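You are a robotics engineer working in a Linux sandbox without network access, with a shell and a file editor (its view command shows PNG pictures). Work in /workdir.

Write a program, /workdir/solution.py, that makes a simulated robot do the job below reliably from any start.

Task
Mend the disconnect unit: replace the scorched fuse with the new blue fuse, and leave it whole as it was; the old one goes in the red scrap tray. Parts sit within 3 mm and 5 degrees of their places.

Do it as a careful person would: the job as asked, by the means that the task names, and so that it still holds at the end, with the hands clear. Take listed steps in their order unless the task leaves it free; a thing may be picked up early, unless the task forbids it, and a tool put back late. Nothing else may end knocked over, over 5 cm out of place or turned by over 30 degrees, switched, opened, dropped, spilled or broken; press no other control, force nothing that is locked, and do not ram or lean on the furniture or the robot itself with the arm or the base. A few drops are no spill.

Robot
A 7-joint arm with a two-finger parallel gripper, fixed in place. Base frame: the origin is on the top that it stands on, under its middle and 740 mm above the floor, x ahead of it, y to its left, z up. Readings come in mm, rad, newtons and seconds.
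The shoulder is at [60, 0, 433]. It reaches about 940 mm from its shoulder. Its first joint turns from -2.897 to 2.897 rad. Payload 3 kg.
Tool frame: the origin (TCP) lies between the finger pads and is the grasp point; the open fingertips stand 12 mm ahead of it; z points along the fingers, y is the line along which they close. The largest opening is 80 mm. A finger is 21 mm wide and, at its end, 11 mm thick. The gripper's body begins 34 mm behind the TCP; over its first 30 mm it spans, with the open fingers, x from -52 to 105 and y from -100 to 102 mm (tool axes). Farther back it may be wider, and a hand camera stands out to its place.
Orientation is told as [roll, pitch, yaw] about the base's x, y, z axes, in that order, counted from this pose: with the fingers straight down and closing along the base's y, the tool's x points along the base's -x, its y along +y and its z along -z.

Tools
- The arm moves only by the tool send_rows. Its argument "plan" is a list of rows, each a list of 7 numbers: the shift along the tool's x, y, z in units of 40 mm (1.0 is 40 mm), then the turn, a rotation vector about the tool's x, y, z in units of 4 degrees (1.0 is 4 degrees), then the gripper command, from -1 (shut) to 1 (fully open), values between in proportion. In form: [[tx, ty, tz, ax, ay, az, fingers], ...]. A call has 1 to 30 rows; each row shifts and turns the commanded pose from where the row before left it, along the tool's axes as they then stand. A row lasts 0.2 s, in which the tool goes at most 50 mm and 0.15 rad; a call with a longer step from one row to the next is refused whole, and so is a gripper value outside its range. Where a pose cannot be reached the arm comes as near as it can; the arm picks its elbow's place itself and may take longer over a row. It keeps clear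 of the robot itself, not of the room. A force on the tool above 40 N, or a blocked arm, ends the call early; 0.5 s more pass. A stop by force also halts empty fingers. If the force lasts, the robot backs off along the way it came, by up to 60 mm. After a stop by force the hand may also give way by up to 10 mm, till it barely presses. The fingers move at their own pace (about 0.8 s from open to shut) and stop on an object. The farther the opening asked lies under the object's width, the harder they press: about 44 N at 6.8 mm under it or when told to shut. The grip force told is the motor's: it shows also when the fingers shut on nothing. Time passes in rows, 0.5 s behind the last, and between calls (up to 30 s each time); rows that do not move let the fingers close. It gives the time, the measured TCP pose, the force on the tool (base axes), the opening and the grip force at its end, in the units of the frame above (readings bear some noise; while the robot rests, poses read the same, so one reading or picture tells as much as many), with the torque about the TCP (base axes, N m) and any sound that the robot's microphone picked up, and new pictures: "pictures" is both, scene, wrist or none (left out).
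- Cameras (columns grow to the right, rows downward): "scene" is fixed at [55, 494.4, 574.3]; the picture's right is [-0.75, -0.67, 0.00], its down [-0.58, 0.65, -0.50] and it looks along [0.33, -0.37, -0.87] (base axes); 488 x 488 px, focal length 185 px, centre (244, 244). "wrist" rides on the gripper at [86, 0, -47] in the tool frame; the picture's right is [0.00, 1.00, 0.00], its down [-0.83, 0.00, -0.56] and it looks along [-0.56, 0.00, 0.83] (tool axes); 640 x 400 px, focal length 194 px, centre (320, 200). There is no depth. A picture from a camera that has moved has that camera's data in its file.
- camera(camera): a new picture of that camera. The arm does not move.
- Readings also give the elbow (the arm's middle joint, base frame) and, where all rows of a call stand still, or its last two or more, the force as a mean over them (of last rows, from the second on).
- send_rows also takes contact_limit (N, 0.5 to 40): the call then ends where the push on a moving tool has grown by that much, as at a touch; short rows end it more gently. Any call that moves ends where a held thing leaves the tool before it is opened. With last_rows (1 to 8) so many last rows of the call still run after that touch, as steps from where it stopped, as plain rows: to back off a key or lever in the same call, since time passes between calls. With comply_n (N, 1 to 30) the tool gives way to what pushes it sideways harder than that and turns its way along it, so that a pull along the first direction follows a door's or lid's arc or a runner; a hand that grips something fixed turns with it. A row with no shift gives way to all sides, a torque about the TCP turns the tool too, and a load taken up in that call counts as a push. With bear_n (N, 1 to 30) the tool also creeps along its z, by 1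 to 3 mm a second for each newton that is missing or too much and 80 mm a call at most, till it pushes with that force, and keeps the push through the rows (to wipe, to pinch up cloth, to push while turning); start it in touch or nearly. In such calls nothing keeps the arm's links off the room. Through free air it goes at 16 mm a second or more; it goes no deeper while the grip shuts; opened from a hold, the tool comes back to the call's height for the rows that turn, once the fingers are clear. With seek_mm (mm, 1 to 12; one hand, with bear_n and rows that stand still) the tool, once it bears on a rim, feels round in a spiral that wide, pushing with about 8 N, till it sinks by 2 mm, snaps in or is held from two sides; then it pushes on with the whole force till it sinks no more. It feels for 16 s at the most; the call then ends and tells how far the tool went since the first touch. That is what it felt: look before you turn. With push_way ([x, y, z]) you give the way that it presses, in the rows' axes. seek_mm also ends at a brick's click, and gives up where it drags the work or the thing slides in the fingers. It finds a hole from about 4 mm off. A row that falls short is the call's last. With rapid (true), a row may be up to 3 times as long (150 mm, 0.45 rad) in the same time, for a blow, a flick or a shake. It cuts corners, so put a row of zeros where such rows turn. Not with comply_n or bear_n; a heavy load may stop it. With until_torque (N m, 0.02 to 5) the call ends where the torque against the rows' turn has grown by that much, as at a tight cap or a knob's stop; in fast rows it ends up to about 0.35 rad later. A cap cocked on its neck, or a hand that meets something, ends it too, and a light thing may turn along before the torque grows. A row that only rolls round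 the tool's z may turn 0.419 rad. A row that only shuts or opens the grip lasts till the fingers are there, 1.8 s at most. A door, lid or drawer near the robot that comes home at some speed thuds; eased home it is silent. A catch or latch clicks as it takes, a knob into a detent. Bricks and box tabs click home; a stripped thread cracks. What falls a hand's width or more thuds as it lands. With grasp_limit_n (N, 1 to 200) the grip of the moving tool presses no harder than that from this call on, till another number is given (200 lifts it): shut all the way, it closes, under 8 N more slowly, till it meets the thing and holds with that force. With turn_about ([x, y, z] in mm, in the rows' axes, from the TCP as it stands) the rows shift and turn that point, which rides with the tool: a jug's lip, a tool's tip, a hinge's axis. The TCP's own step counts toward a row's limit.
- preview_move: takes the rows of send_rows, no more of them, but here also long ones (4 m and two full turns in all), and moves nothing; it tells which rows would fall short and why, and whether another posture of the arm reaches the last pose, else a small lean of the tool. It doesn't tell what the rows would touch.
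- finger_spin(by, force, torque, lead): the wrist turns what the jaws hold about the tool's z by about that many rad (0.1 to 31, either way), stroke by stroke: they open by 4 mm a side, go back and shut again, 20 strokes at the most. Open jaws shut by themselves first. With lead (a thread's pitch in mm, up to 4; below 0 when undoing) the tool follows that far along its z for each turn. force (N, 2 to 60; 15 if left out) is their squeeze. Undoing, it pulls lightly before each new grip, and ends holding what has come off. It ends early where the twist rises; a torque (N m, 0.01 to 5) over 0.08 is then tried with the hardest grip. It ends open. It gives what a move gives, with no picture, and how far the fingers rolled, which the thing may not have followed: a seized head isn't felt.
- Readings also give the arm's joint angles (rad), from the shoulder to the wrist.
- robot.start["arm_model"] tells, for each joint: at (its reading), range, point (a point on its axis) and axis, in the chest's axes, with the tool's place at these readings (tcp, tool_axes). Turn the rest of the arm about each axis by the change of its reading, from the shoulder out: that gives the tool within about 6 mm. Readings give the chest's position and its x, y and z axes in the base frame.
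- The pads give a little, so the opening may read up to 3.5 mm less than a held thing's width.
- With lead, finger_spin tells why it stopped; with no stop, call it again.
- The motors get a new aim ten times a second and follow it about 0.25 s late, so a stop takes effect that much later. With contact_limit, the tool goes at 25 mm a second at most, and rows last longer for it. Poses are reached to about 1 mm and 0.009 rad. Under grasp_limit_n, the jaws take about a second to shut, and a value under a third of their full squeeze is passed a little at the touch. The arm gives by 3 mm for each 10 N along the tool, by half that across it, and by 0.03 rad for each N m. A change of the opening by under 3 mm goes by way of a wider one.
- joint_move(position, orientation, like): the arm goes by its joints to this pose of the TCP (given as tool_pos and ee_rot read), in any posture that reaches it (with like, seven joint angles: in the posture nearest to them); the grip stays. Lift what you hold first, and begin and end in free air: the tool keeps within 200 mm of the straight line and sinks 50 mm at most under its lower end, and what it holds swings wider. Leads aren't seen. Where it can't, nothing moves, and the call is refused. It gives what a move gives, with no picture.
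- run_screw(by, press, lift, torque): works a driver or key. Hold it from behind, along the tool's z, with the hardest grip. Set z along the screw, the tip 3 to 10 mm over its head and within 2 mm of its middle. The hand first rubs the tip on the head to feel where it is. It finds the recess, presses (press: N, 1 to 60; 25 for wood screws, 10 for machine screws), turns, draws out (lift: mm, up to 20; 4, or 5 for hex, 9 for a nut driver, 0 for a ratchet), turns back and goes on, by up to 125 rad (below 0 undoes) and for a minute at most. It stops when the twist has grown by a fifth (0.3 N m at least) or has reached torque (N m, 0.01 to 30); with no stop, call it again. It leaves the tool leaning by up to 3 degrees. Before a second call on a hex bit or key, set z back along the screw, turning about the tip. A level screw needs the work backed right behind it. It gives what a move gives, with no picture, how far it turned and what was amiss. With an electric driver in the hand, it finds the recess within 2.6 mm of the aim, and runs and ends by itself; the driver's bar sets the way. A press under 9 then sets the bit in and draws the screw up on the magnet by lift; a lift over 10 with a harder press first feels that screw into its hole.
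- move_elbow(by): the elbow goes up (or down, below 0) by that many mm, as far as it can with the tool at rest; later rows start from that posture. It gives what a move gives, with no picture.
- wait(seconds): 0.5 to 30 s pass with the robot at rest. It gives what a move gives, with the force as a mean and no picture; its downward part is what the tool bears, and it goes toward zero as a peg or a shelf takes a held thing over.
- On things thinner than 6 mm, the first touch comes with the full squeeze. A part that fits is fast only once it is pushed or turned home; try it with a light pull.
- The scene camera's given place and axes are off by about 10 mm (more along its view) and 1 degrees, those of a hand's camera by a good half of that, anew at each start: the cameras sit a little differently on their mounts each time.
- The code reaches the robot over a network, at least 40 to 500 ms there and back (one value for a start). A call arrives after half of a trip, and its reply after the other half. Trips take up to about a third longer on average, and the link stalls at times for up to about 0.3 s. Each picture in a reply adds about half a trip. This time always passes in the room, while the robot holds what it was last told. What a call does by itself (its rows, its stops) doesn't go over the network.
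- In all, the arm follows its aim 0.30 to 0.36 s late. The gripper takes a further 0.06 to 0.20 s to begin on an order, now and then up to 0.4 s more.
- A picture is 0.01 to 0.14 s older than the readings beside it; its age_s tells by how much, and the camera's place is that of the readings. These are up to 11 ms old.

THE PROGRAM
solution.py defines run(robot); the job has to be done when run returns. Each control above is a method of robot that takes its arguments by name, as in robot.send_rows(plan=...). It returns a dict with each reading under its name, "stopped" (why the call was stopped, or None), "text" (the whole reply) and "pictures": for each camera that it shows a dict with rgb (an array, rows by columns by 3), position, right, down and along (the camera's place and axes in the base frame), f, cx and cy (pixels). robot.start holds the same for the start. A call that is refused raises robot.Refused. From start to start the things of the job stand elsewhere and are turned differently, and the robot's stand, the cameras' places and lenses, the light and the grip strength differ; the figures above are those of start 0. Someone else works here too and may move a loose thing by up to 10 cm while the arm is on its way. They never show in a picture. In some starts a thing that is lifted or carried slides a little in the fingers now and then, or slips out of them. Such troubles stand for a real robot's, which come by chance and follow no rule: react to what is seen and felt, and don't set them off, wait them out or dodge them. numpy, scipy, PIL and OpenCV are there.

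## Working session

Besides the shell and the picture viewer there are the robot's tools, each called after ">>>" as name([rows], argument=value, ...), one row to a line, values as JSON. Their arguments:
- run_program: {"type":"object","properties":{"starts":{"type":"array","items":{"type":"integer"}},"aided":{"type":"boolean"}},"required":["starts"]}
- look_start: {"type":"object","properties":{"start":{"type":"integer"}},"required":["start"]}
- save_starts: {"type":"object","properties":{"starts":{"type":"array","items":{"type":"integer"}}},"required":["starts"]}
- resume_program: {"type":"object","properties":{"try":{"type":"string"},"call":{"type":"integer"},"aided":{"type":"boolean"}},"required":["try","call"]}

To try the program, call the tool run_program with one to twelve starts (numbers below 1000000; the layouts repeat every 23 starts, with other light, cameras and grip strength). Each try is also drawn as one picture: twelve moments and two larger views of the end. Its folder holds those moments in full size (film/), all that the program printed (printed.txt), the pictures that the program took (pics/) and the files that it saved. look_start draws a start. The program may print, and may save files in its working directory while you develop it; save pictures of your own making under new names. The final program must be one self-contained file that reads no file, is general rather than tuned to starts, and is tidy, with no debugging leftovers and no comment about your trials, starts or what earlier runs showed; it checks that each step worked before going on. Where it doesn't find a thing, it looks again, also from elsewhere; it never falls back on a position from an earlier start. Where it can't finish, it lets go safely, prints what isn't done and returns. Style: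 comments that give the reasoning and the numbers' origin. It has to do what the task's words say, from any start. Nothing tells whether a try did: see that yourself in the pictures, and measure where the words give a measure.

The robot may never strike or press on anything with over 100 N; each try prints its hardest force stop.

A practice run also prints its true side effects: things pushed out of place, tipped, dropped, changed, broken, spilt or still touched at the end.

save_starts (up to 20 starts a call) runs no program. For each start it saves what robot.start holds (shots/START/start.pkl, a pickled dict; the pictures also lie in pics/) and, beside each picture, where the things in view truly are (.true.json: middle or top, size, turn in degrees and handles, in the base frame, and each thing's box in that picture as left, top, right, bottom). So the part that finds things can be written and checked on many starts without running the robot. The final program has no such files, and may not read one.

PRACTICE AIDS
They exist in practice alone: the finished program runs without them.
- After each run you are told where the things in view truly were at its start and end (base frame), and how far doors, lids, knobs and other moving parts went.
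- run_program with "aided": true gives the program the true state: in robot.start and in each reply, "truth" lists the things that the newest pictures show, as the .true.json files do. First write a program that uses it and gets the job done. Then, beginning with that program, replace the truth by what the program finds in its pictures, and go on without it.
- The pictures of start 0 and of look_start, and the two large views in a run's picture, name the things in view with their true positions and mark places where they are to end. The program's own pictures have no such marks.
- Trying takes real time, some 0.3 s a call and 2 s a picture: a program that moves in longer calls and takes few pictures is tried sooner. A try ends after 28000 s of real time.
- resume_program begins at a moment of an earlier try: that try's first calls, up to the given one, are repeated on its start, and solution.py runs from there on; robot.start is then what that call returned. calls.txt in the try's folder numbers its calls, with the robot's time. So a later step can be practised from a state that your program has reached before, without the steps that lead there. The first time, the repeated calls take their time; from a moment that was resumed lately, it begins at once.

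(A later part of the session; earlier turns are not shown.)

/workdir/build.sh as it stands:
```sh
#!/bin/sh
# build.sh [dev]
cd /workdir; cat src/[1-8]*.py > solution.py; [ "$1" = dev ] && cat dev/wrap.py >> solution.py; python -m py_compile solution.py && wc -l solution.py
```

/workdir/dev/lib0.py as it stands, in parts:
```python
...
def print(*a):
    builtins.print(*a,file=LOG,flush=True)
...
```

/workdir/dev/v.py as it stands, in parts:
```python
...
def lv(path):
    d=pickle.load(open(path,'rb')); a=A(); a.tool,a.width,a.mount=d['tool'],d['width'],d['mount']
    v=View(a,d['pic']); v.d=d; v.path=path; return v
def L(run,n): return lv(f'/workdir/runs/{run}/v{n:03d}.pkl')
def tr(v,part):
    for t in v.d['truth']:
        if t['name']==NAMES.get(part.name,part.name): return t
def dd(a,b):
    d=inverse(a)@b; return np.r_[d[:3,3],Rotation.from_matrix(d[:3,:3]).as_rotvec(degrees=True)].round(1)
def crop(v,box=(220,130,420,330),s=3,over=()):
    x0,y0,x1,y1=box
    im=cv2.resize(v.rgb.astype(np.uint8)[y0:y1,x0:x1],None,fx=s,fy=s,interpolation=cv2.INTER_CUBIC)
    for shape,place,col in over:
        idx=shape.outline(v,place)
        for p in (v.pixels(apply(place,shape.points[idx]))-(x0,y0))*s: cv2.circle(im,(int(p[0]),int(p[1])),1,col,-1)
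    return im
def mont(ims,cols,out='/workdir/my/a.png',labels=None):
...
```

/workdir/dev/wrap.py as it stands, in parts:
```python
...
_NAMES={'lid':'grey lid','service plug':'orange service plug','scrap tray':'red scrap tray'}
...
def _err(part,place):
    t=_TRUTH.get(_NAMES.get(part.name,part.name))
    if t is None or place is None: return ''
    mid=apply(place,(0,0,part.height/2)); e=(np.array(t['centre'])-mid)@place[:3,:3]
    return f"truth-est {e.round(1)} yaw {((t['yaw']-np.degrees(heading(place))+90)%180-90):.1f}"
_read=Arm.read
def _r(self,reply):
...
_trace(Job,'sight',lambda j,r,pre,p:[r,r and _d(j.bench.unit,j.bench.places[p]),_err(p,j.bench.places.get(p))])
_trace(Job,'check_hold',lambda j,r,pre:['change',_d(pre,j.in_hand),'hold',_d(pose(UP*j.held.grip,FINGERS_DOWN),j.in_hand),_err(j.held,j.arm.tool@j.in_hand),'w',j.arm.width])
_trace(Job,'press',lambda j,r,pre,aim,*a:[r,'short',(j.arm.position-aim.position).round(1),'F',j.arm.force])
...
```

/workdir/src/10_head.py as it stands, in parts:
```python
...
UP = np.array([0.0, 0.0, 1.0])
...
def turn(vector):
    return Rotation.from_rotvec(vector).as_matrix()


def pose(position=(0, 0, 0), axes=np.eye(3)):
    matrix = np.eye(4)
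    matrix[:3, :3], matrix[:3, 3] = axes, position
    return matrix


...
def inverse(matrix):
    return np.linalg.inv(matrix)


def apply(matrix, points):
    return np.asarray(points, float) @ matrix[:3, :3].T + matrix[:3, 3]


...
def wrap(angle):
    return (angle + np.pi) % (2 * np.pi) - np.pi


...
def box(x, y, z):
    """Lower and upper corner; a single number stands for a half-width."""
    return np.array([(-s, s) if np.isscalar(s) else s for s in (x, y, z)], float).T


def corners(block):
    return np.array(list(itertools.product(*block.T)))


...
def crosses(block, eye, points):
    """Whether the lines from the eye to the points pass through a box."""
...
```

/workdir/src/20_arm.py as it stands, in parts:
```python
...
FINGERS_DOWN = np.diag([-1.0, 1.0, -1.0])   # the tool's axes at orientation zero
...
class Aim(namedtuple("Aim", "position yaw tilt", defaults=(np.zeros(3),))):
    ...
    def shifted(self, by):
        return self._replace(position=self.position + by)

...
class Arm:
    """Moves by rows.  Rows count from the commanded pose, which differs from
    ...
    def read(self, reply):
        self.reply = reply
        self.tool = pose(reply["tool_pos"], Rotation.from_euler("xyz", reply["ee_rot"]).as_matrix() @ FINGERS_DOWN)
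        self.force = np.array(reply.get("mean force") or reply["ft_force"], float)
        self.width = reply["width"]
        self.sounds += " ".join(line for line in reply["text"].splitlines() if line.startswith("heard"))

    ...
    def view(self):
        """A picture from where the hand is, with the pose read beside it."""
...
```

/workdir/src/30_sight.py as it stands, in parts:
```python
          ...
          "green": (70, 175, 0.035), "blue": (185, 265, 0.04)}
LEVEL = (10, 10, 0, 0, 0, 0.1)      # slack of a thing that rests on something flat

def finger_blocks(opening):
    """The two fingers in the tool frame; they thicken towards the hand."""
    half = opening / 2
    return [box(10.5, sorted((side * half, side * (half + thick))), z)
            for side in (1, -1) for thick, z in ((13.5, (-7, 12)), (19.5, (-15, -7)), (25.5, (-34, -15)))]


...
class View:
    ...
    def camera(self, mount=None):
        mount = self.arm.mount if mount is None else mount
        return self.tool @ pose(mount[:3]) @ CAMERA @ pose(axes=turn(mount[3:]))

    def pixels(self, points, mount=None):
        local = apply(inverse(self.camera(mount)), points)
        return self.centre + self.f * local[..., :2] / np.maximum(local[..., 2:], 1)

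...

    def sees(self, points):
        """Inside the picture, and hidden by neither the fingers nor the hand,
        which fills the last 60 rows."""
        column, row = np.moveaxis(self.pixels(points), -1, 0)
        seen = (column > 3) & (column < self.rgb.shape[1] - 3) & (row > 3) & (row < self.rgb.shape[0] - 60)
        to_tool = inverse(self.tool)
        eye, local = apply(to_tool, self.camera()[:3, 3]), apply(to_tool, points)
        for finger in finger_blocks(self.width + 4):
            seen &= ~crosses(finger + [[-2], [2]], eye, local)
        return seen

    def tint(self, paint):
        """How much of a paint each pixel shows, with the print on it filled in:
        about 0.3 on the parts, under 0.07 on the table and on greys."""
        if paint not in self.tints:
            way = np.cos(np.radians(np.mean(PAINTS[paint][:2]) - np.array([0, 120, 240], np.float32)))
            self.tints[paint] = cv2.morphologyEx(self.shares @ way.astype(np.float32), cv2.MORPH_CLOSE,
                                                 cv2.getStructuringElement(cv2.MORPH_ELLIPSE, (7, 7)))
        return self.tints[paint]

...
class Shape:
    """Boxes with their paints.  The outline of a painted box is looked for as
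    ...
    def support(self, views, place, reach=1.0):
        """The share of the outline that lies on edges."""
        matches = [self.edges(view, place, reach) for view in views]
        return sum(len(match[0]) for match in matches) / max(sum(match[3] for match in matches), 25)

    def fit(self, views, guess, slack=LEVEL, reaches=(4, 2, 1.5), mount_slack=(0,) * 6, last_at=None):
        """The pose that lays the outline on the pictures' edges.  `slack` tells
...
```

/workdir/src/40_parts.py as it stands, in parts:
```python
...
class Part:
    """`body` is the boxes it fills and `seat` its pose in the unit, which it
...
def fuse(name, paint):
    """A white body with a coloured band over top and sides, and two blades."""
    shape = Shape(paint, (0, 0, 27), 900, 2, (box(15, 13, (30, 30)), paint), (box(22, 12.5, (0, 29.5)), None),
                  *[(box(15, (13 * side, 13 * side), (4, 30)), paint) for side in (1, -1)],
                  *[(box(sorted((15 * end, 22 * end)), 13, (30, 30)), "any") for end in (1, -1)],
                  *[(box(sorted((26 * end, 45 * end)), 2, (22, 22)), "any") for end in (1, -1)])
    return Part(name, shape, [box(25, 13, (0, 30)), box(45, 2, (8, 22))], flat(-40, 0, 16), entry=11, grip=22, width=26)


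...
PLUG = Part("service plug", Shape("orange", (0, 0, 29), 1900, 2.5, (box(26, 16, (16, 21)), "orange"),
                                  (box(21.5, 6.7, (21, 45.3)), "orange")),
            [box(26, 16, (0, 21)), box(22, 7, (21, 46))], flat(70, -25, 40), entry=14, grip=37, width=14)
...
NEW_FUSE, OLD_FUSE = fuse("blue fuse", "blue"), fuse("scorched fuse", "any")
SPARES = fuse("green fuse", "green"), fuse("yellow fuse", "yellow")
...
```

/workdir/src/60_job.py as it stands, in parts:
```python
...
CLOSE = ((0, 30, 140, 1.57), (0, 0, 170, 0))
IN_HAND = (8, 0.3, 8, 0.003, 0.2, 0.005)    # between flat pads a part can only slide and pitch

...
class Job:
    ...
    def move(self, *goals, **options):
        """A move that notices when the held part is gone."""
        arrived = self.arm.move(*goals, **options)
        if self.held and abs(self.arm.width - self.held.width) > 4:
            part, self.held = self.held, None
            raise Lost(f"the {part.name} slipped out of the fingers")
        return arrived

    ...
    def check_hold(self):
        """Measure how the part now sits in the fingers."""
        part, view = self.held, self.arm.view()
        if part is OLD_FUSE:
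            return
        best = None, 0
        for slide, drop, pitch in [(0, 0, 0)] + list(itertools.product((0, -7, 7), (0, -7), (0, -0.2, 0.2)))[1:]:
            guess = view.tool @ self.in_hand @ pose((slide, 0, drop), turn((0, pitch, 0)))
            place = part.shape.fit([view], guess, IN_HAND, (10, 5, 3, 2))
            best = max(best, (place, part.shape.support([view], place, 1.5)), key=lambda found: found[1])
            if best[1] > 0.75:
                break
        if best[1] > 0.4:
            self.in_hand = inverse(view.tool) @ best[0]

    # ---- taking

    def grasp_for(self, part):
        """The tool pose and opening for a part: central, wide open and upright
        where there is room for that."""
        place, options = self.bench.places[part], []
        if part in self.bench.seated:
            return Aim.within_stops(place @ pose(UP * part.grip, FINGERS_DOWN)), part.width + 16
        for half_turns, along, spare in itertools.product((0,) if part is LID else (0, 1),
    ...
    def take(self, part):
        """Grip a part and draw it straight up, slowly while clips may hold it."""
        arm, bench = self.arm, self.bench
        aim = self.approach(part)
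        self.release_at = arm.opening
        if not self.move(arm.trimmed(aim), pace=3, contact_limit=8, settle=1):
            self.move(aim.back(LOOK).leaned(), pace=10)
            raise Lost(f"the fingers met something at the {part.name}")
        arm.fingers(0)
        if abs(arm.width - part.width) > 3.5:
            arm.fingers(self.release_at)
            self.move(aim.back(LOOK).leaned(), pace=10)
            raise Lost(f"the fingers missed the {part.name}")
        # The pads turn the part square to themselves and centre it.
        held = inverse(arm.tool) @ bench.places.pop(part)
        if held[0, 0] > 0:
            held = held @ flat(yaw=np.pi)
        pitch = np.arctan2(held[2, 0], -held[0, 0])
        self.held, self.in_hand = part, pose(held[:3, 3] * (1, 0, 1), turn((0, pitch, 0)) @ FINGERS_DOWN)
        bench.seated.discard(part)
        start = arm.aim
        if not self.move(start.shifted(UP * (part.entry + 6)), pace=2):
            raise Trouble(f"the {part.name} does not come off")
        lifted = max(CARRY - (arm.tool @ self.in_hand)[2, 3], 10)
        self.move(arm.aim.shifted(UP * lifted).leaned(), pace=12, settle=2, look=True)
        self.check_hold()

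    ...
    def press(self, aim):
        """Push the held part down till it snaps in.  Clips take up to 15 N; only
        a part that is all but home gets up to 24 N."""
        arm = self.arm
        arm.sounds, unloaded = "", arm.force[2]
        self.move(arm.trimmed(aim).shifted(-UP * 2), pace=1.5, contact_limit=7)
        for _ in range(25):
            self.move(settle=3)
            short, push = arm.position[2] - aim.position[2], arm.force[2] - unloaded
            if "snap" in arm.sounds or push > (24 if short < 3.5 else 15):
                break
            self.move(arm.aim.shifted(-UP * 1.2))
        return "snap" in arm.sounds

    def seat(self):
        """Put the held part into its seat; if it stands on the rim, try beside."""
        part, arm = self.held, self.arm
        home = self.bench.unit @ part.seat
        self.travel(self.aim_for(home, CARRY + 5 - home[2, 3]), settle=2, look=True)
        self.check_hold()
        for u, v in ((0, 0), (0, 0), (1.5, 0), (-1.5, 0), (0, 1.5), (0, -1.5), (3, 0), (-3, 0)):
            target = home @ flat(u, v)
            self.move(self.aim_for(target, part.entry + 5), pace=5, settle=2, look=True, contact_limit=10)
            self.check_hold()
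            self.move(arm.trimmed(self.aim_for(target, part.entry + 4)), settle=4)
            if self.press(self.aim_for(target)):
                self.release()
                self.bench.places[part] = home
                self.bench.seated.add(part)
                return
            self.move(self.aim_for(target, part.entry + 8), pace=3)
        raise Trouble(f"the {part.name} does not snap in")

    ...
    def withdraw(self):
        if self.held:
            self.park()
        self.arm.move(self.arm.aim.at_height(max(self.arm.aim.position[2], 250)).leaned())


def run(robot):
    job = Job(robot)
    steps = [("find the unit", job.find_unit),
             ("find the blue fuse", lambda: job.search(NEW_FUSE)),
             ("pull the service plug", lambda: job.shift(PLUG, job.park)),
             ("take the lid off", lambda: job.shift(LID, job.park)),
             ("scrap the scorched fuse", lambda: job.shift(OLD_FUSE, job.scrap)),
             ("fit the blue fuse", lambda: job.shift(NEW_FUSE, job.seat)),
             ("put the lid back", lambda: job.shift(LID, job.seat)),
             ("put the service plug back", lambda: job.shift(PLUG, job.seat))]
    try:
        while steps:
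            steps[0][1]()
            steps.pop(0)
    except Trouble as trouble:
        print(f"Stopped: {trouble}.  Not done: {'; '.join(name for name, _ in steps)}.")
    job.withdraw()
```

```bash
cd /workdir && awk '/take blue fuse/{f=1} f' runs/014_start3/log.txt | cut -c1-180 | head -32; sed -n 36,42p runs/014_start6/calls.txt | cut -c1-200; cat > /tmp/t.py <<'E'
exec(open('/workdir/dev/v.py').read())
ims=[]
for run,n,p in (('014_start6',15,OLD_FUSE),('014_start6',16,OLD_FUSE),('014_start6',18,OLD_FUSE),('014_start3',24,NEW_FUSE)):
    v=L(run,n); print(tr(v,p), v.d['unit'][:2,3]); ims.append(v.rgb.astype(np.uint8))
mont(ims,2)
E
python /tmp/t.py
```

```text
 152.7 c47   take blue fuse
 157.6 c48     sight blue fuse
 157.6 c48       view 19 q5 0.43 miss [ 0.6  0.6  1.1  0.  -0.1  0. ]
 157.6 c48       -> True [235.1  34.5   0.   -0.   -0.  -92.5] truth-est [-0.2 -0.1  0. ] yaw -0.5
 160.9 c49     view 20 q5 0.46 miss [ 0.7  0.3  1.6  0.  -0.1  0.1]
 170.5 c53     ! stopped in row 2: the held thing left the tool; the commanded pose is now the measured one [] F [1.3 0.6 0.7] w 0.3 z 42.0
 170.5 c53     EXC Lost('the blue fuse slipped out of the fingers')
 173.4 c54   take blue fuse
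 173.4 c54     survey
 179.6 c55       view 21 q5 0.14 miss [ 0.4  0.8  0.6  0.3  0.1 -0.1]
 184.4 c56       view 22 q5 0.29 miss [-0.9  0.1  0.5  0.1  0.1 -0.1]
 187.6 c57       view 23 q5 0.07 miss [-1.2 -0.5  1.3  0.1  0.1 -0.1]
 187.6 c57       -> 
            scorched fuse [-105.9  146.8    4.     7.9] truth-est [-0.1  0.   0. ] yaw 0.1 
            service plug [  96.4 -108.1    0.   179.4] truth-est [-0.6  0.1  0. ] yaw 0.5 
            yellow fuse [239.9 -50.1   0.    0.1] truth-est [ 0.1 -0.2 -0. ] yaw -0.1 
            scrap tray [-105.4  147.3    0.     7.7] truth-est [-0.6 -0.4  0.5] yaw 0.3 
            green fuse [ 239.8  109.2    0.  -179.7] truth-est [-0.3 -0.4 -0. ] yaw -0.3 
            lid [119.6 197.    0.   15.4] truth-est [ 0.4 -0.4  0. ] yaw -0.4 
            blue fuse [236.6  34.3   0.  -93.1] truth-est [-0.4  0.4  0. ] yaw 1.1
 209.4 c58     sight blue fuse
 209.4 c58       view 24 q5 0.44 miss [-0.4  0.7  0.1 -0.  -0.   0.1]
 209.4 c58       -> True [236.4  34.2   0.   -0.   -0.  -92.2] truth-est [-0.5  0.6  0. ] yaw 0.2
 212.8 c59     view 25 q5 0.46 miss [-0.4 -0.7  0.3 -0.1  0.  -0. ]
 224.0 c63     check_hold
 224.0 c63       view 26 q5 0.45 miss [-1.1  0.6  0.1  0.   0.2 -0. ]
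 224.0 c63       -> change [  6.6   0.2   8.1  -0.  -20.   -0.2] hold [  6.6   0.2   7.7  -0.  -20.2  -0.2] truth-est [-4.  -0.2 -6.1] yaw 0.4 w 25.6
 224.0 c63   seat
 229.1 c64     check_hold
 229.1 c64       view 27 q5 0.66 miss [ 0.   0.5  1.1 -0.   0.1 -0.1]
 229.1 c64       -> change [ 1.3 -0.1 -2.8 -0.  -2.3  0. ] hold [  8.7   0.1   5.5  -0.1 -22.5  -0.2] truth-est [-5.5  0.3 -6. ] yaw -0.1 w 25.6
 232.2 c65     check_hold
36 114.8 s send_rows
37 117.2 s send_rows
38 119.8 s send_rows
39 122.0 s send_rows
40 125.0 s send_rows
41 128.9 s send_rows
42 133.5 s send_rows
{'name': 'scorched fuse', 'centre': [403.0, 148.0, 31.0], 'size': [90.0, 26.0, 30.0], 'yaw': 45.0, 'tilt': 0, 'foot_top_z': [16.0, 46.0]} [431.25 176.88]
{'name': 'scorched fuse', 'centre': [367.0, 159.0, 24.0], 'size': [90.0, 26.0, 30.0], 'yaw': 57.0, 'tilt': 90, 'foot_top_z': [11.0, 37.0]} [431.25 176.88]
{'name': 'scorched fuse', 'centre': [367.0, 159.0, 24.0], 'size': [90.0, 26.0, 30.0], 'yaw': 57.0, 'tilt': 90, 'foot_top_z': [11.0, 37.0]} [431.25 176.88]
{'name': 'blue fuse', 'centre': [195.0, 717.0, 15.0], 'size': [90.0, 26.0, 30.0], 'yaw': -2.0, 'tilt': 0, 'foot_top_z': [0.0, 30.0]} [229.76 480.  ]
```

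View /workdir/my/a.png

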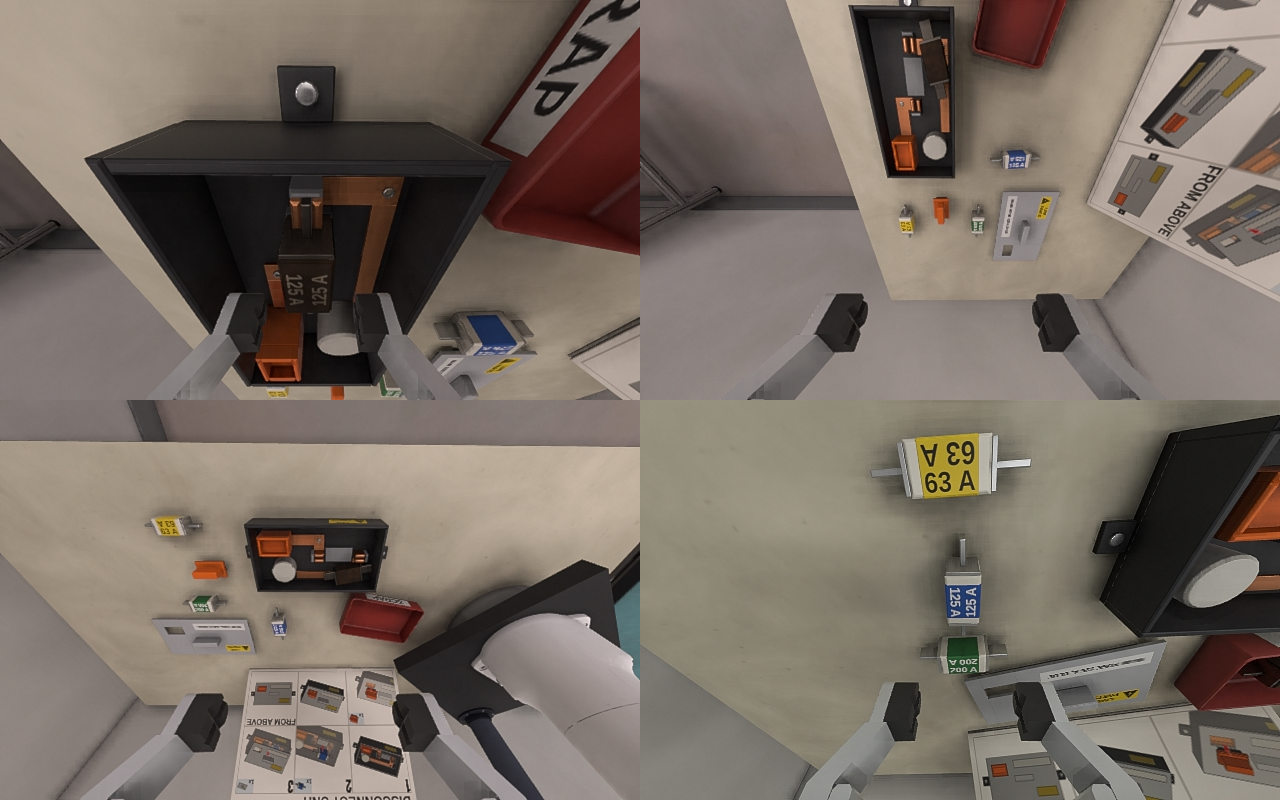

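```bash
cd /workdir && cat > /tmp/t.py <<'E'
exec(open('/workdir/dev/v.py').read())
def wire(im,v,place,blocks,box_,s,col):
    for b in blocks:
        c=corners(b); px=(v.pixels(apply(place,c))-box_[:2])*s
        for i in range(8):
            for j in range(i):
                if (c[i]!=c[j]).sum()==1: cv2.line(im,tuple(px[i].round().astype(int).tolist()),tuple(px[j].round().astype(int).tolist()),col,1)
ims=[]
blocks=[box(15,13,(30,30)),box((22,25),12,(1,29)),box((25,45),1.5,(8,22)),box((-25,-22),12,(1,29)),box((-45,-25),1.5,(8,22))]
for run,n in (('013_start0',21),('014_start7',21)):
    v=L(run,n); b=np.array((270,185,370,340)); im=crop(v,b,6); wire(im,v,v.tool@v.d['in_hand'],blocks,b,6,(0,255,0)); ims.append(im)
v=L('014_start3',24); t=tr(v,SPARES[1]); print(t)
b=np.array((225,20,395,110)); im=crop(v,b,4); P=v.d['places']['yellow fuse']; P=SPARES[1].shape.fit([v],P); wire(im,v,P,blocks,b,4,(255,0,255))
b=np.array((240,125,410,265)); im2=crop(v,b,4); P=v.d['places']['blue fuse']; P=NEW_FUSE.shape.fit([v],P); wire(im2,v,P,blocks,b,4,(255,0,255))
ims.append(np.vstack([im,im2]))
mont(ims,3)
E
python /tmp/t.py
```

```text
{'name': 'yellow fuse', 'centre': [280.0, 720.0, 15.0], 'size': [90.0, 26.0, 30.0], 'yaw': 90.0, 'tilt': 0, 'foot_top_z': [0.0, 30.0]}
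Traceback (most recent call last):
  File "/tmp/t.py", line 14, in <module>
    b=np.array((240,125,410,265)); im2=crop(v,b,4); P=v.d['places']['blue fuse']; P=NEW_FUSE.shape.fit([v],P); wire(im2,v,P,blocks,b,4,(255,0,255))
                                                      ~~~~~~~~~~~~~^^^^^^^^^^^^^
KeyError: 'blue fuse'
```

View /workdir/my/a.png

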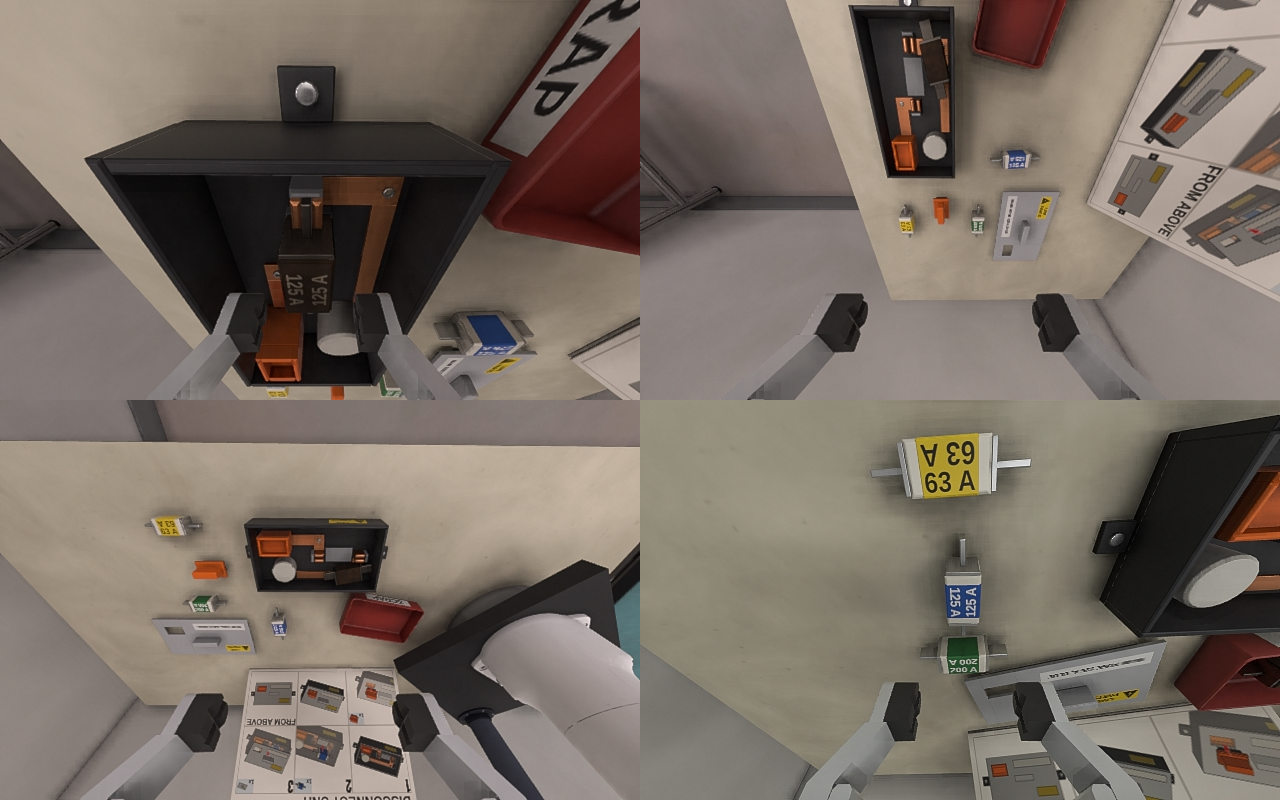

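```bash
cd /workdir && sed -i "s/P=v.d\['places'\]\['blue fuse'\]/P=L('014_start3',25).d['places']['blue fuse']/" /tmp/t.py && python /tmp/t.py && echo ok
```

```text
{'name': 'yellow fuse', 'centre': [280.0, 720.0, 15.0], 'size': [90.0, 26.0, 30.0], 'yaw': 90.0, 'tilt': 0, 'foot_top_z': [0.0, 30.0]}
ok
```

View /workdir/my/a.png

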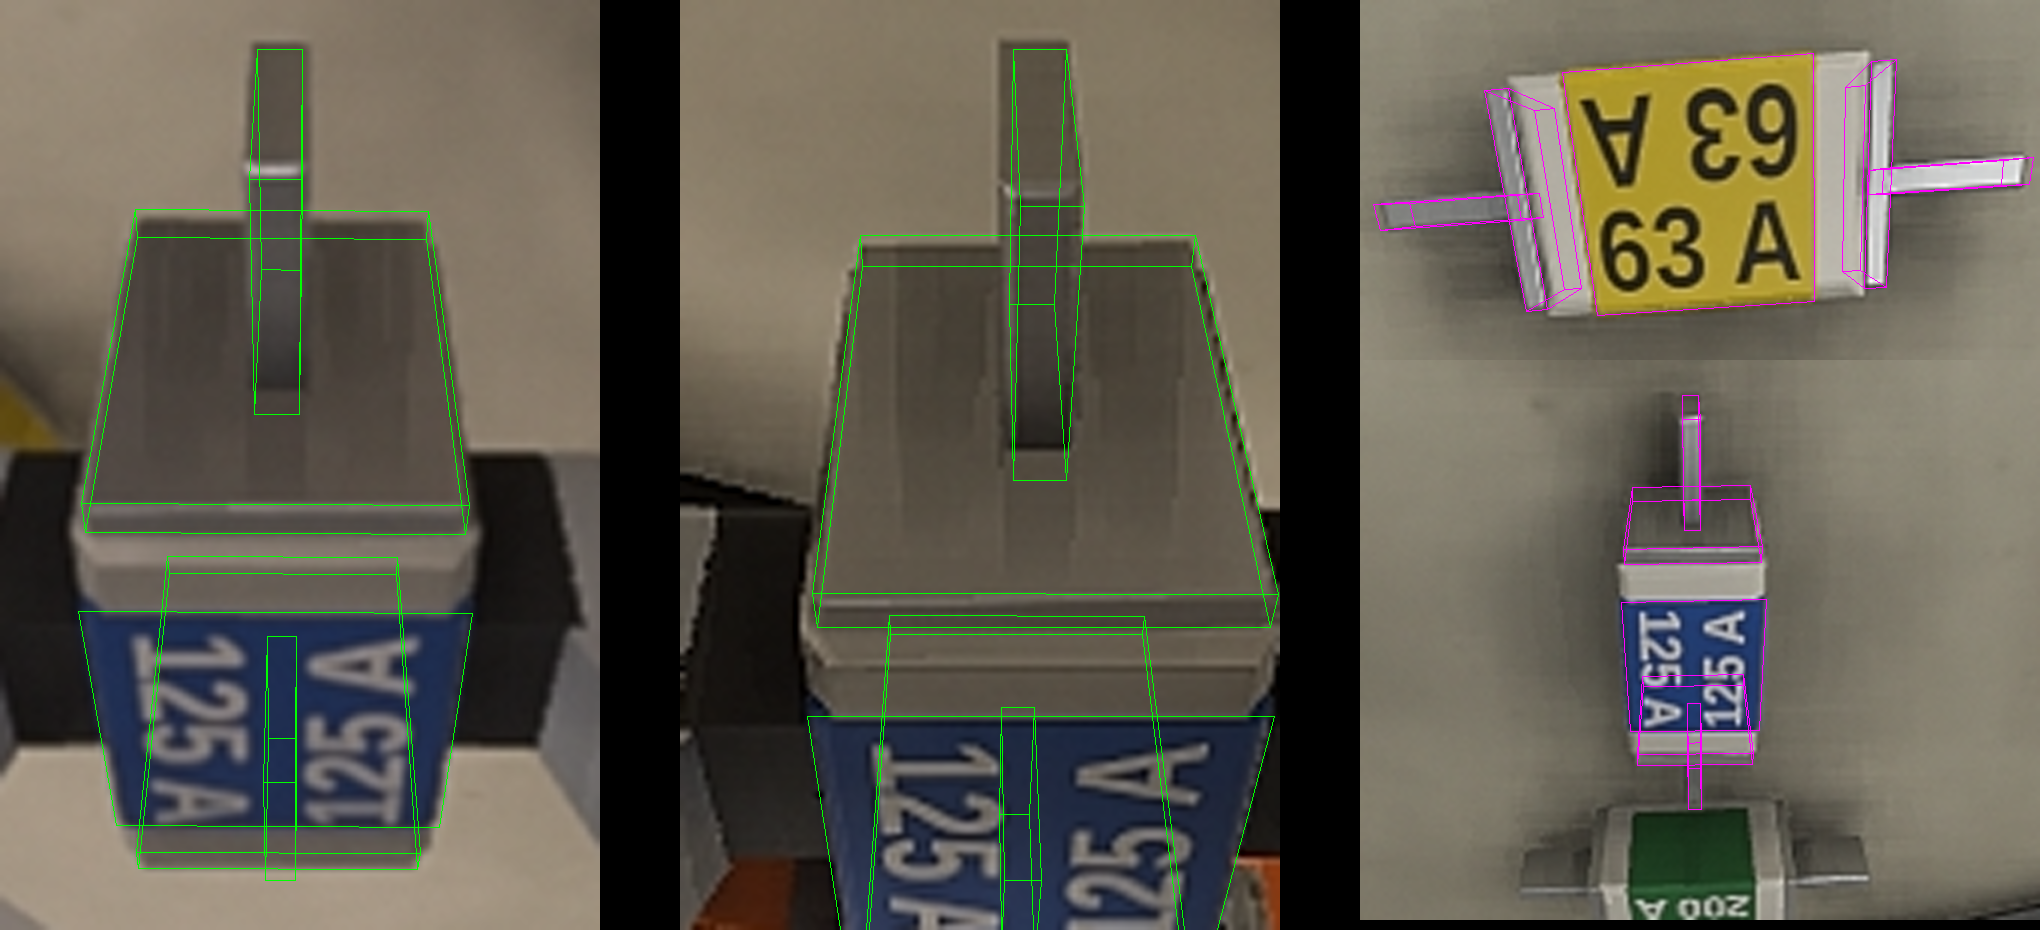

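```bash
cd /workdir && cat > /tmp/t.py <<'E'
exec(open('/workdir/dev/v.py').read())
ims=[]
for run in sorted(glob.glob('/workdir/runs/01[34]_*')):
    v=lv(run+'/v013.pkl'); print(run[-10:],v.f,v.arm.mount[:3],np.degrees(v.arm.mount[3:]))
    im=np.ascontiguousarray(v.rgb.astype(np.uint8))
    for x,col in ((10,(255,0,0)),(20,(0,255,0)),(30,(0,0,255))):
        for p in v.pixels(apply(v.tool,[(x,y,-34) for y in np.arange(-100,101,5)])): cv2.circle(im,tuple(p.round().astype(int).tolist()),1,col,-1)
    ims.append(im[280:])
mont(ims,2)
E
python /tmp/t.py
```

```text
013_start0 193.8 [ 1.23  1.17 -5.41] [-0.11  0.17 -0.36]
014_start1 193.8 [ 1.47 -0.56 -5.39] [ 0.13  0.6  -0.12]
014_start2 193.8 [ 7.51 -2.82 -5.85] [ 0.07 -0.63 -0.09]
014_start3 193.8 [-1.08 -3.12  8.38] [-0.14 -0.01  0.01]
014_start4 193.8 [ 1.31 -4.41  1.31] [-0.68  0.34 -0.22]
014_start5 193.8 [-0.58  1.22  2.19] [-0.78 -0.48  0.08]
014_start6 193.8 [ 4.35  3.67 10.3 ] [ 0.04  0.44 -0.28]
014_start7 193.8 [-6.02 -3.27  4.85] [ 0.1  -0.1  -0.04]
014_start8 193.8 [-2.7   2.17  4.98] [-0.34  0.55  0.24]
```

View /workdir/my/a.png

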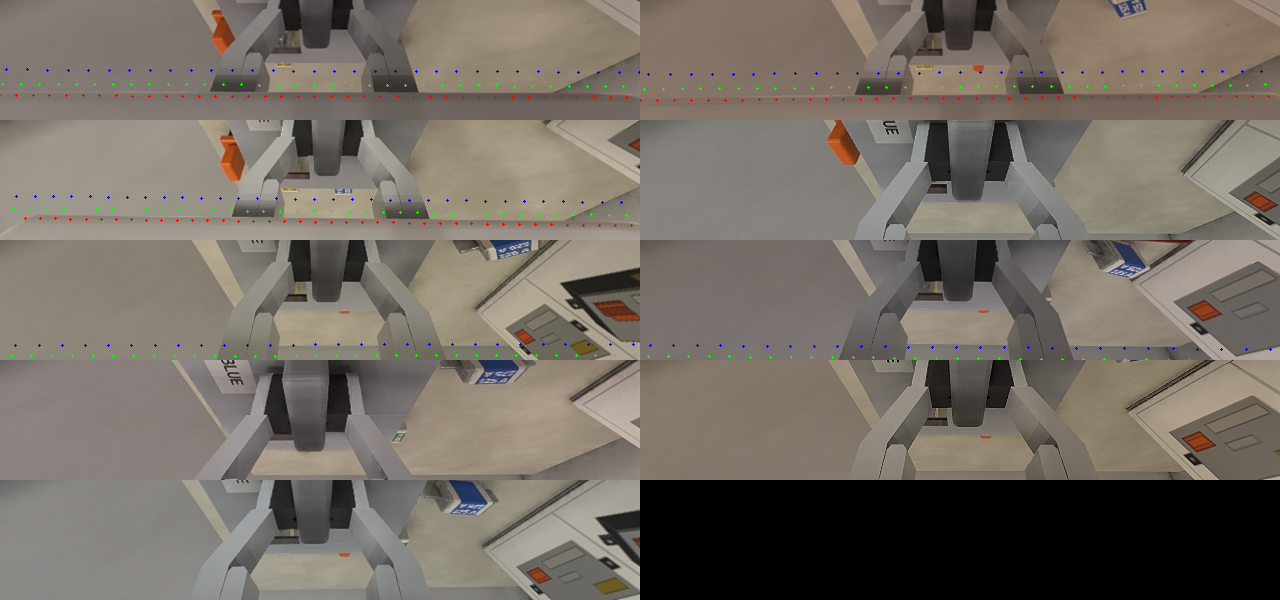

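```bash
cd /workdir && python - <<'E'
import re
s=open('src/30_sight.py').read()
old=s[s.index('    def sees(self, points):'):s.index('    def tint(self, paint):')]
new='''    def sees(self, points):
        """Inside the picture, and hidden by neither the fingers nor the hand."""
        pixels = self.pixels(points)
        seen = ((pixels > 3) & (pixels < np.array(self.rgb.shape[1::-1]) - 3)).all(-1)
        to_tool = inverse(self.tool)
        eye, local = apply(to_tool, self.camera()[:3, 3]), apply(to_tool, points)
        for block in finger_blocks(self.width + 1) + [PALM]:
            seen &= ~crosses(block + [[-1], [1]], eye, local)
        return seen

'''
s=s.replace(old,new)
s=s.replace("LEVEL = (10,","PALM = box((-52, 25), 105, (-85, -34))      # the part of the hand that shows in the picture\nLEVEL = (10,")
open('src/30_sight.py','w').write(s)
E
cat > /tmp/t.py <<'E'
exec(open('/workdir/dev/v.py').read())
BAND=Shape("blue",(0,0,0),900,1.5,(box(15,12.5,(30,30)),"blue"))
def track(shape,v,H,slack):
    best=None,-1
    for drop in (0,-4,-8,-12):
        g=v.tool@H@pose((0,0,drop))
        p=shape.fit([v],g,slack,(7,4,2,1.5)); s=shape.support([v],p,1.0)
        if s>best[1]+0.05: best=p,s
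    return inverse(v.tool)@best[0],best[1]
for part,shape in ((NEW_FUSE,BAND),(PLUG,PLUG.shape)):
  for run in sorted(glob.glob('/workdir/runs/01[34]_*')):
    H=None; line=run[-7:]; n=0; last=None
    for f in sorted(glob.glob(run+'/v*.pkl')):
        v=lv(f); h=v.d['held']
        if h!=part.name: H=None; continue
        if H is None: H=v.d['in_hand']; n=0; line+='\n   '
        n+=1
        if n>5: continue
        t=tr(v,part); loc=apply(inverse(v.tool),t['centre']); tl=np.degrees(np.arccos(-v.tool[2,2]))
        B,s=track(shape,v,H,(2,0.5,8,0.003,0.1,0.01)); c=apply(B,(0,0,part.height/2))
        line+=f" | T({loc[0]:.0f},{loc[2]:.0f},{t['tilt']-tl:.0f}) {c[0]:.1f},{c[2]:.1f},{dd(pose(axes=FINGERS_DOWN),B)[4]:.1f} s{s:.2f}"
    print(line)
E
python /tmp/t.py
```

```text
_start0
    | T(0,7,-0) 2.1,5.6,1.0 s0.95 | T(-0,7,0) 2.7,5.3,1.2 s0.86 | T(-0,6,-1) 2.9,5.3,1.3 s0.91
_start1
    | T(-13,7,-0) -15.0,7.7,0.4 s0.89 | T(-13,7,-0) -12.5,6.6,0.9 s0.90 | T(-13,7,0) -10.5,5.8,1.4 s0.85 | T(-13,6,-1) -8.3,4.5,0.9 s0.86 | T(-13,6,-3) -7.7,3.8,-0.7 s0.91
_start2
    | T(-1,8,-0) 2.0,6.8,0.7 s0.93 | T(-1,8,-0) 2.2,6.7,0.7 s0.91 | T(-1,8,-1) 2.1,6.8,0.7 s0.93 | T(-1,6,9) 3.0,4.8,-8.3 s0.95
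_start3
    | T(0,7,-0) 3.0,6.4,0.4 s0.93 | T(-0,10,-0) 1.8,9.5,0.2 s0.78 | T(-1,10,-0) 1.7,9.6,0.2 s0.67 | T(-0,9,-6) -1.3,8.2,2.6 s0.67 | T(-2,9,-19) 4.8,11.2,-4.2 s0.64
_start4
    | T(0,5,-0) 1.8,4.6,0.1 s0.93 | T(-0,5,-1) 2.5,4.4,0.4 s0.95 | T(-1,8,-1) 1.4,6.8,-0.3 s0.85 | T(-2,6,-13) 4.3,6.7,-3.5 s0.72 | T(-3,6,-17) -2.4,5.0,-7.8 s0.63
_start5
    | T(-2,6,0) 0.1,6.2,0.5 s0.94 | T(-2,7,0) -0.1,6.3,0.5 s0.89 | T(-2,7,0) -2.3,7.2,-0.0 s0.96 | T(-2,6,-0) -0.5,6.5,0.4 s0.96 | T(-2,7,0) -2.0,7.1,0.1 s0.96
_start6
_start7
    | T(0,6,-0) 0.4,6.4,-0.2 s0.98 | T(-1,6,-0) 0.8,6.2,0.0 s0.94 | T(-0,7,-1) 0.7,6.3,-0.1 s0.76 | T(-2,5,-15) 2.4,7.2,-5.4 s0.60 | T(-2,5,-17) 2.7,7.5,-5.7 s0.62
_start8
    | T(0,7,-0) 4.3,5.0,0.9 s0.88 | T(0,6,-0) 2.2,5.8,0.4 s0.93 | T(0,6,0) 2.2,5.8,0.4 s0.90 | T(-1,5,-9) 2.4,4.6,-8.5 s0.95 | T(-0,6,-15) 5.4,7.6,-1.9 s0.64
_start0
    | T(-1,14,-0) -2.3,15.5,-1.2 s0.95 | T(-1,14,-0) -2.0,15.4,-1.7 s0.92
    | T(1,15,-0) -0.9,16.9,-2.1 s0.97 | T(1,16,-0) -1.1,16.9,-1.6 s0.97 | T(1,15,0) -0.8,16.7,-1.3 s0.97
_start1
    | T(0,14,-0) -1.7,15.4,-1.3 s1.00 | T(0,20,-0) -1.4,20.9,-2.9 s0.98
_start2
    | T(1,15,-0) 0.0,16.5,-1.4 s0.97 | T(1,15,0) 0.7,16.6,-3.3 s0.86
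    | T(1,13,-0) 0.9,14.7,-3.3 s0.86 | T(1,14,-0) -0.1,14.9,-2.0 s0.97 | T(2,13,-0) 0.1,14.8,-1.8 s1.00
_start3
    | T(-0,14,-0) -1.4,14.9,-1.7 s0.91 | T(-0,14,-0) -1.0,14.8,-1.4 s0.80
_start4
    | T(-0,14,-0) -1.3,15.5,-1.9 s0.94 | T(-0,18,-0) -1.2,19.7,-1.6 s0.94
_start5
    | T(0,15,-0) -1.0,15.8,-2.0 s0.93 | T(-0,14,-0) -1.1,15.9,-2.1 s0.93
_start6
    | T(-0,15,-1) -0.3,15.6,-2.4 s0.92 | T(0,14,-1) -0.6,15.8,-2.5 s0.96
_start7
    | T(0,14,-0) -1.1,14.5,-1.7 s0.95 | T(-0,13,0) -1.1,14.5,-1.4 s0.93
_start8
    | T(-1,15,-0) -1.0,15.3,-1.8 s0.93 | T(-1,14,-0) -0.4,15.2,-3.1 s0.86
```

```bash
cd /workdir && cat > /tmp/t.py <<'E'
exec(open('/workdir/dev/v.py').read())
def mk(bw=12.5,we=22.5,pl=25.5,pw=12,pz=1.7,bt=1.9,bx=44.8,bz=7.8):
    return Shape("blue",(0,0,0),900,1.5,(box(15,bw,(30,30)),"blue"),(box(we,12,(0,29.5)),None),
      *[(box(sorted((we*e,pl*e)),pw,(pz,30-pz)),"any") for e in (1,-1)],
      *[(box(sorted((pl*e,bx*e)),bt,(bz,30-bz)),"any") for e in (1,-1)])
S=mk()
def track(shape,v,H,slack):
    best=None,-1
    for drop,pitch in itertools.product((0,-5,-10),(0,0.15,-0.15,0.3,-0.3)):
        g=v.tool@H@pose((0,0,22),turn((0,pitch,0)))@pose((0,0,drop-22))
        p=shape.fit([v],g,slack,(6,3,2,1.5)); s=shape.support([v],p,1.0)
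        if s>best[1]+0.05: best=p,s
    return inverse(v.tool)@best[0],best[1]
ims=[]
for part,shape in ((NEW_FUSE,S),):
  for run in sorted(glob.glob('/workdir/runs/01[34]_*')):
    H=None; line=run[-7:]; n=0; last=None
    for f in sorted(glob.glob(run+'/v*.pkl')):
        v=lv(f); h=v.d['held']
        if h!=part.name: H=None; continue
        if H is None: H=v.d['in_hand']; n=0
        n+=1
        if n>5: continue
        t=tr(v,part); loc=apply(inverse(v.tool),t['centre']); tl=np.degrees(np.arccos(-v.tool[2,2]))
        B,s=track(shape,v,H,(2,0.5,8,0.003,0.1,0.01)); c=apply(B,(0,0,part.height/2))
        line+=f" | T({loc[0]:.1f},{loc[2]:.1f},{t['tilt']-tl:.0f}) {c[0]:.1f},{c[2]:.1f},{dd(pose(axes=FINGERS_DOWN),B)[4]:.1f} s{s:.2f}"
        if run[-1] in '14' and n in(1,3,4): ims.append(crop(v,(250,170,390,370),3,[(shape,v.tool@B,(0,255,0))]))
    print(line)
mont(ims,3)
E
python /tmp/t.py
```

```text
_start0 | T(0.3,6.7,-0) -0.2,6.4,-0.2 s0.77 | T(-0.3,6.9,0) 1.2,5.3,-1.5 s0.71 | T(-0.2,6.1,-1) 0.7,6.1,1.4 s0.80
_start1 | T(-13.1,6.9,-0) -13.4,7.1,0.1 s0.85 | T(-13.3,7.1,-0) -10.9,5.9,0.6 s0.78 | T(-13.0,6.7,0) -10.5,5.8,0.7 s0.82 | T(-12.7,6.0,-1) -10.9,5.6,-0.1 s0.81 | T(-13.1,5.6,-3) -9.8,4.7,-1.8 s0.78
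_start2 | T(-1.4,7.9,-0) -1.0,8.2,0.7 s0.86 | T(-0.8,8.1,-0) 1.5,6.9,1.2 s0.80 | T(-0.6,8.3,-1) 2.1,7.0,-1.7 s0.76 | T(-1.4,6.4,9) 0.5,5.8,-9.9 s0.76
_start3 | T(0.3,7.4,-0) -0.3,7.6,-1.0 s0.90 | T(-0.2,10.3,-0) 1.3,8.2,-3.7 s0.75 | T(-0.8,10.5,-0) 1.1,9.8,-0.6 s0.77 | T(-0.2,9.3,-6) 0.9,9.1,-7.1 s0.74 | T(-2.0,8.8,-19) -2.0,8.4,-18.6 s0.89
_start4 | T(0.3,4.6,-0) 0.5,5.2,-0.6 s0.88 | T(-0.0,5.4,-1) 2.4,4.4,-0.2 s0.82 | T(-1.2,7.7,-1) 1.3,6.8,-0.7 s0.79 | T(-2.4,6.5,-13) -1.8,5.8,-12.9 s0.80 | T(-2.6,6.1,-17) -0.4,3.6,-12.1 s0.72
_start5 | T(-2.1,6.5,0) -0.9,6.6,-0.4 s0.82 | T(-1.8,6.6,0) -0.9,6.7,-0.6 s0.80 | T(-1.6,6.9,0) -1.7,7.0,0.2 s0.74 | T(-1.6,6.1,-0) -1.7,7.0,0.1 s0.79 | T(-1.6,6.6,0) -1.7,6.9,0.2 s0.83
_start6
_start7 | T(0.1,6.4,-0) 0.3,6.5,-0.5 s0.82 | T(-0.8,6.3,-0) 0.7,6.3,-0.5 s0.86 | T(-0.4,6.7,-1) 0.4,6.6,-1.4 s0.75 | T(-1.8,5.2,-15) -1.7,6.1,-17.7 s0.73 | T(-1.6,5.4,-17) -2.1,5.5,-17.0 s0.78
_start8 | T(0.4,6.6,-0) 0.3,6.6,-1.0 s0.85 | T(0.1,6.1,-0) 2.1,5.8,-0.5 s0.75 | T(0.3,6.1,0) 1.5,6.0,-0.7 s0.86 | T(-0.6,5.4,-9) 1.6,4.3,-4.7 s0.73 | T(-0.0,5.6,-15) -0.0,5.0,-14.6 s0.89
```

```bash
cd /workdir && python - <<'E'
s=open('src/40_parts.py').read()
old=s[s.index('    shape = Shape(paint, (0, 0, 27)'):s.index('    return Part(name, shape, [box(25, 13')]
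new='''    def ends(inner, outer, y, z):
        return [(box(sorted((inner * end, outer * end)), y, z), "any") for end in (1, -1)]

    shape = Shape(paint, (0, 0, 27), 900, 2, (box(15, 12.8, (30, 30)), paint), (box(22.5, 12.5, (0, 29.5)), None),
                  *[(box(15, (13 * side, 13 * side), (4, 30)), paint) for side in (1, -1)],
                  *ends(22.5, 25.5, 12, (1.7, 28.3)), *ends(25.5, 44.8, 1.9, (7.8, 22.2)))
'''
s=s.replace(old,new); open('src/40_parts.py','w').write(s)
s=open('src/60_job.py').read()
s=s.replace("IN_HAND = (8, 0.3, 8, 0.003, 0.2, 0.005)","IN_HAND = (0, 0.3, 8, 0, 0.1, 0.003)")
old=s[s.index('        best = None, 0\n        for slide, drop'):s.index('    # ---- taking')]
new='''        best = None, 0
        grip = pose(UP * part.grip)
        for drop, pitch in itertools.product((0, -5, -10), (0, 0.15, -0.15)):
            guess = view.tool @ pose((0, 0, -drop), turn((0, pitch, 0))) @ self.first_hold
            place = part.shape.fit([view], guess, IN_HAND, (6, 3, 2, 1.5))
            support = part.shape.support([view], place)
            if support > best[1] + 0.05:
                best = place, support
        if best[1] > 0.4:
            self.in_hand = inverse(view.tool) @ best[0]

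'''
s=s.replace(old,new)
s=s.replace("        bench.seated.discard(part)\n","        self.first_hold = self.in_hand\n        bench.seated.discard(part)\n")
s=s.replace('''        for _ in range(25):
            self.move(settle=3)
''','''        self.move(settle=3)
        for _ in range(20):
''').replace("            self.move(arm.aim.shifted(-UP * 1.2))\n","            self.move(arm.aim.shifted(-UP * 1.2), settle=3)\n")
s=s.replace("((0, 0), (0, 0), (1.5, 0), (-1.5, 0), (0, 1.5), (0, -1.5), (3, 0), (-3, 0))","((0, 0), (1.5, 0), (-1.5, 0))")
s=s.replace("    job.withdraw()\n","    try:\n        job.withdraw()\n    except (Trouble, Lost):\n        pass\n")
open('src/60_job.py','w').write(s)
s=open('dev/wrap.py').read()
s=s.replace("_err(j.held,j.arm.tool@j.in_hand),'w',j.arm.width])","_err(j.held,j.arm.tool@j.in_hand),'w',j.arm.width,'T',_intool(j)])")
s=s.replace("_read=Arm.read","""def _intool(j):
    t=_TRUTH.get(_NAMES.get(j.held.name,j.held.name))
    return t and (apply(inverse(j.arm.tool),t['centre']).round(1),t['tilt'])
_read=Arm.read""")
open('dev/wrap.py','w').write(s)
E
./build.sh dev
```

```text
1069 solution.py
```

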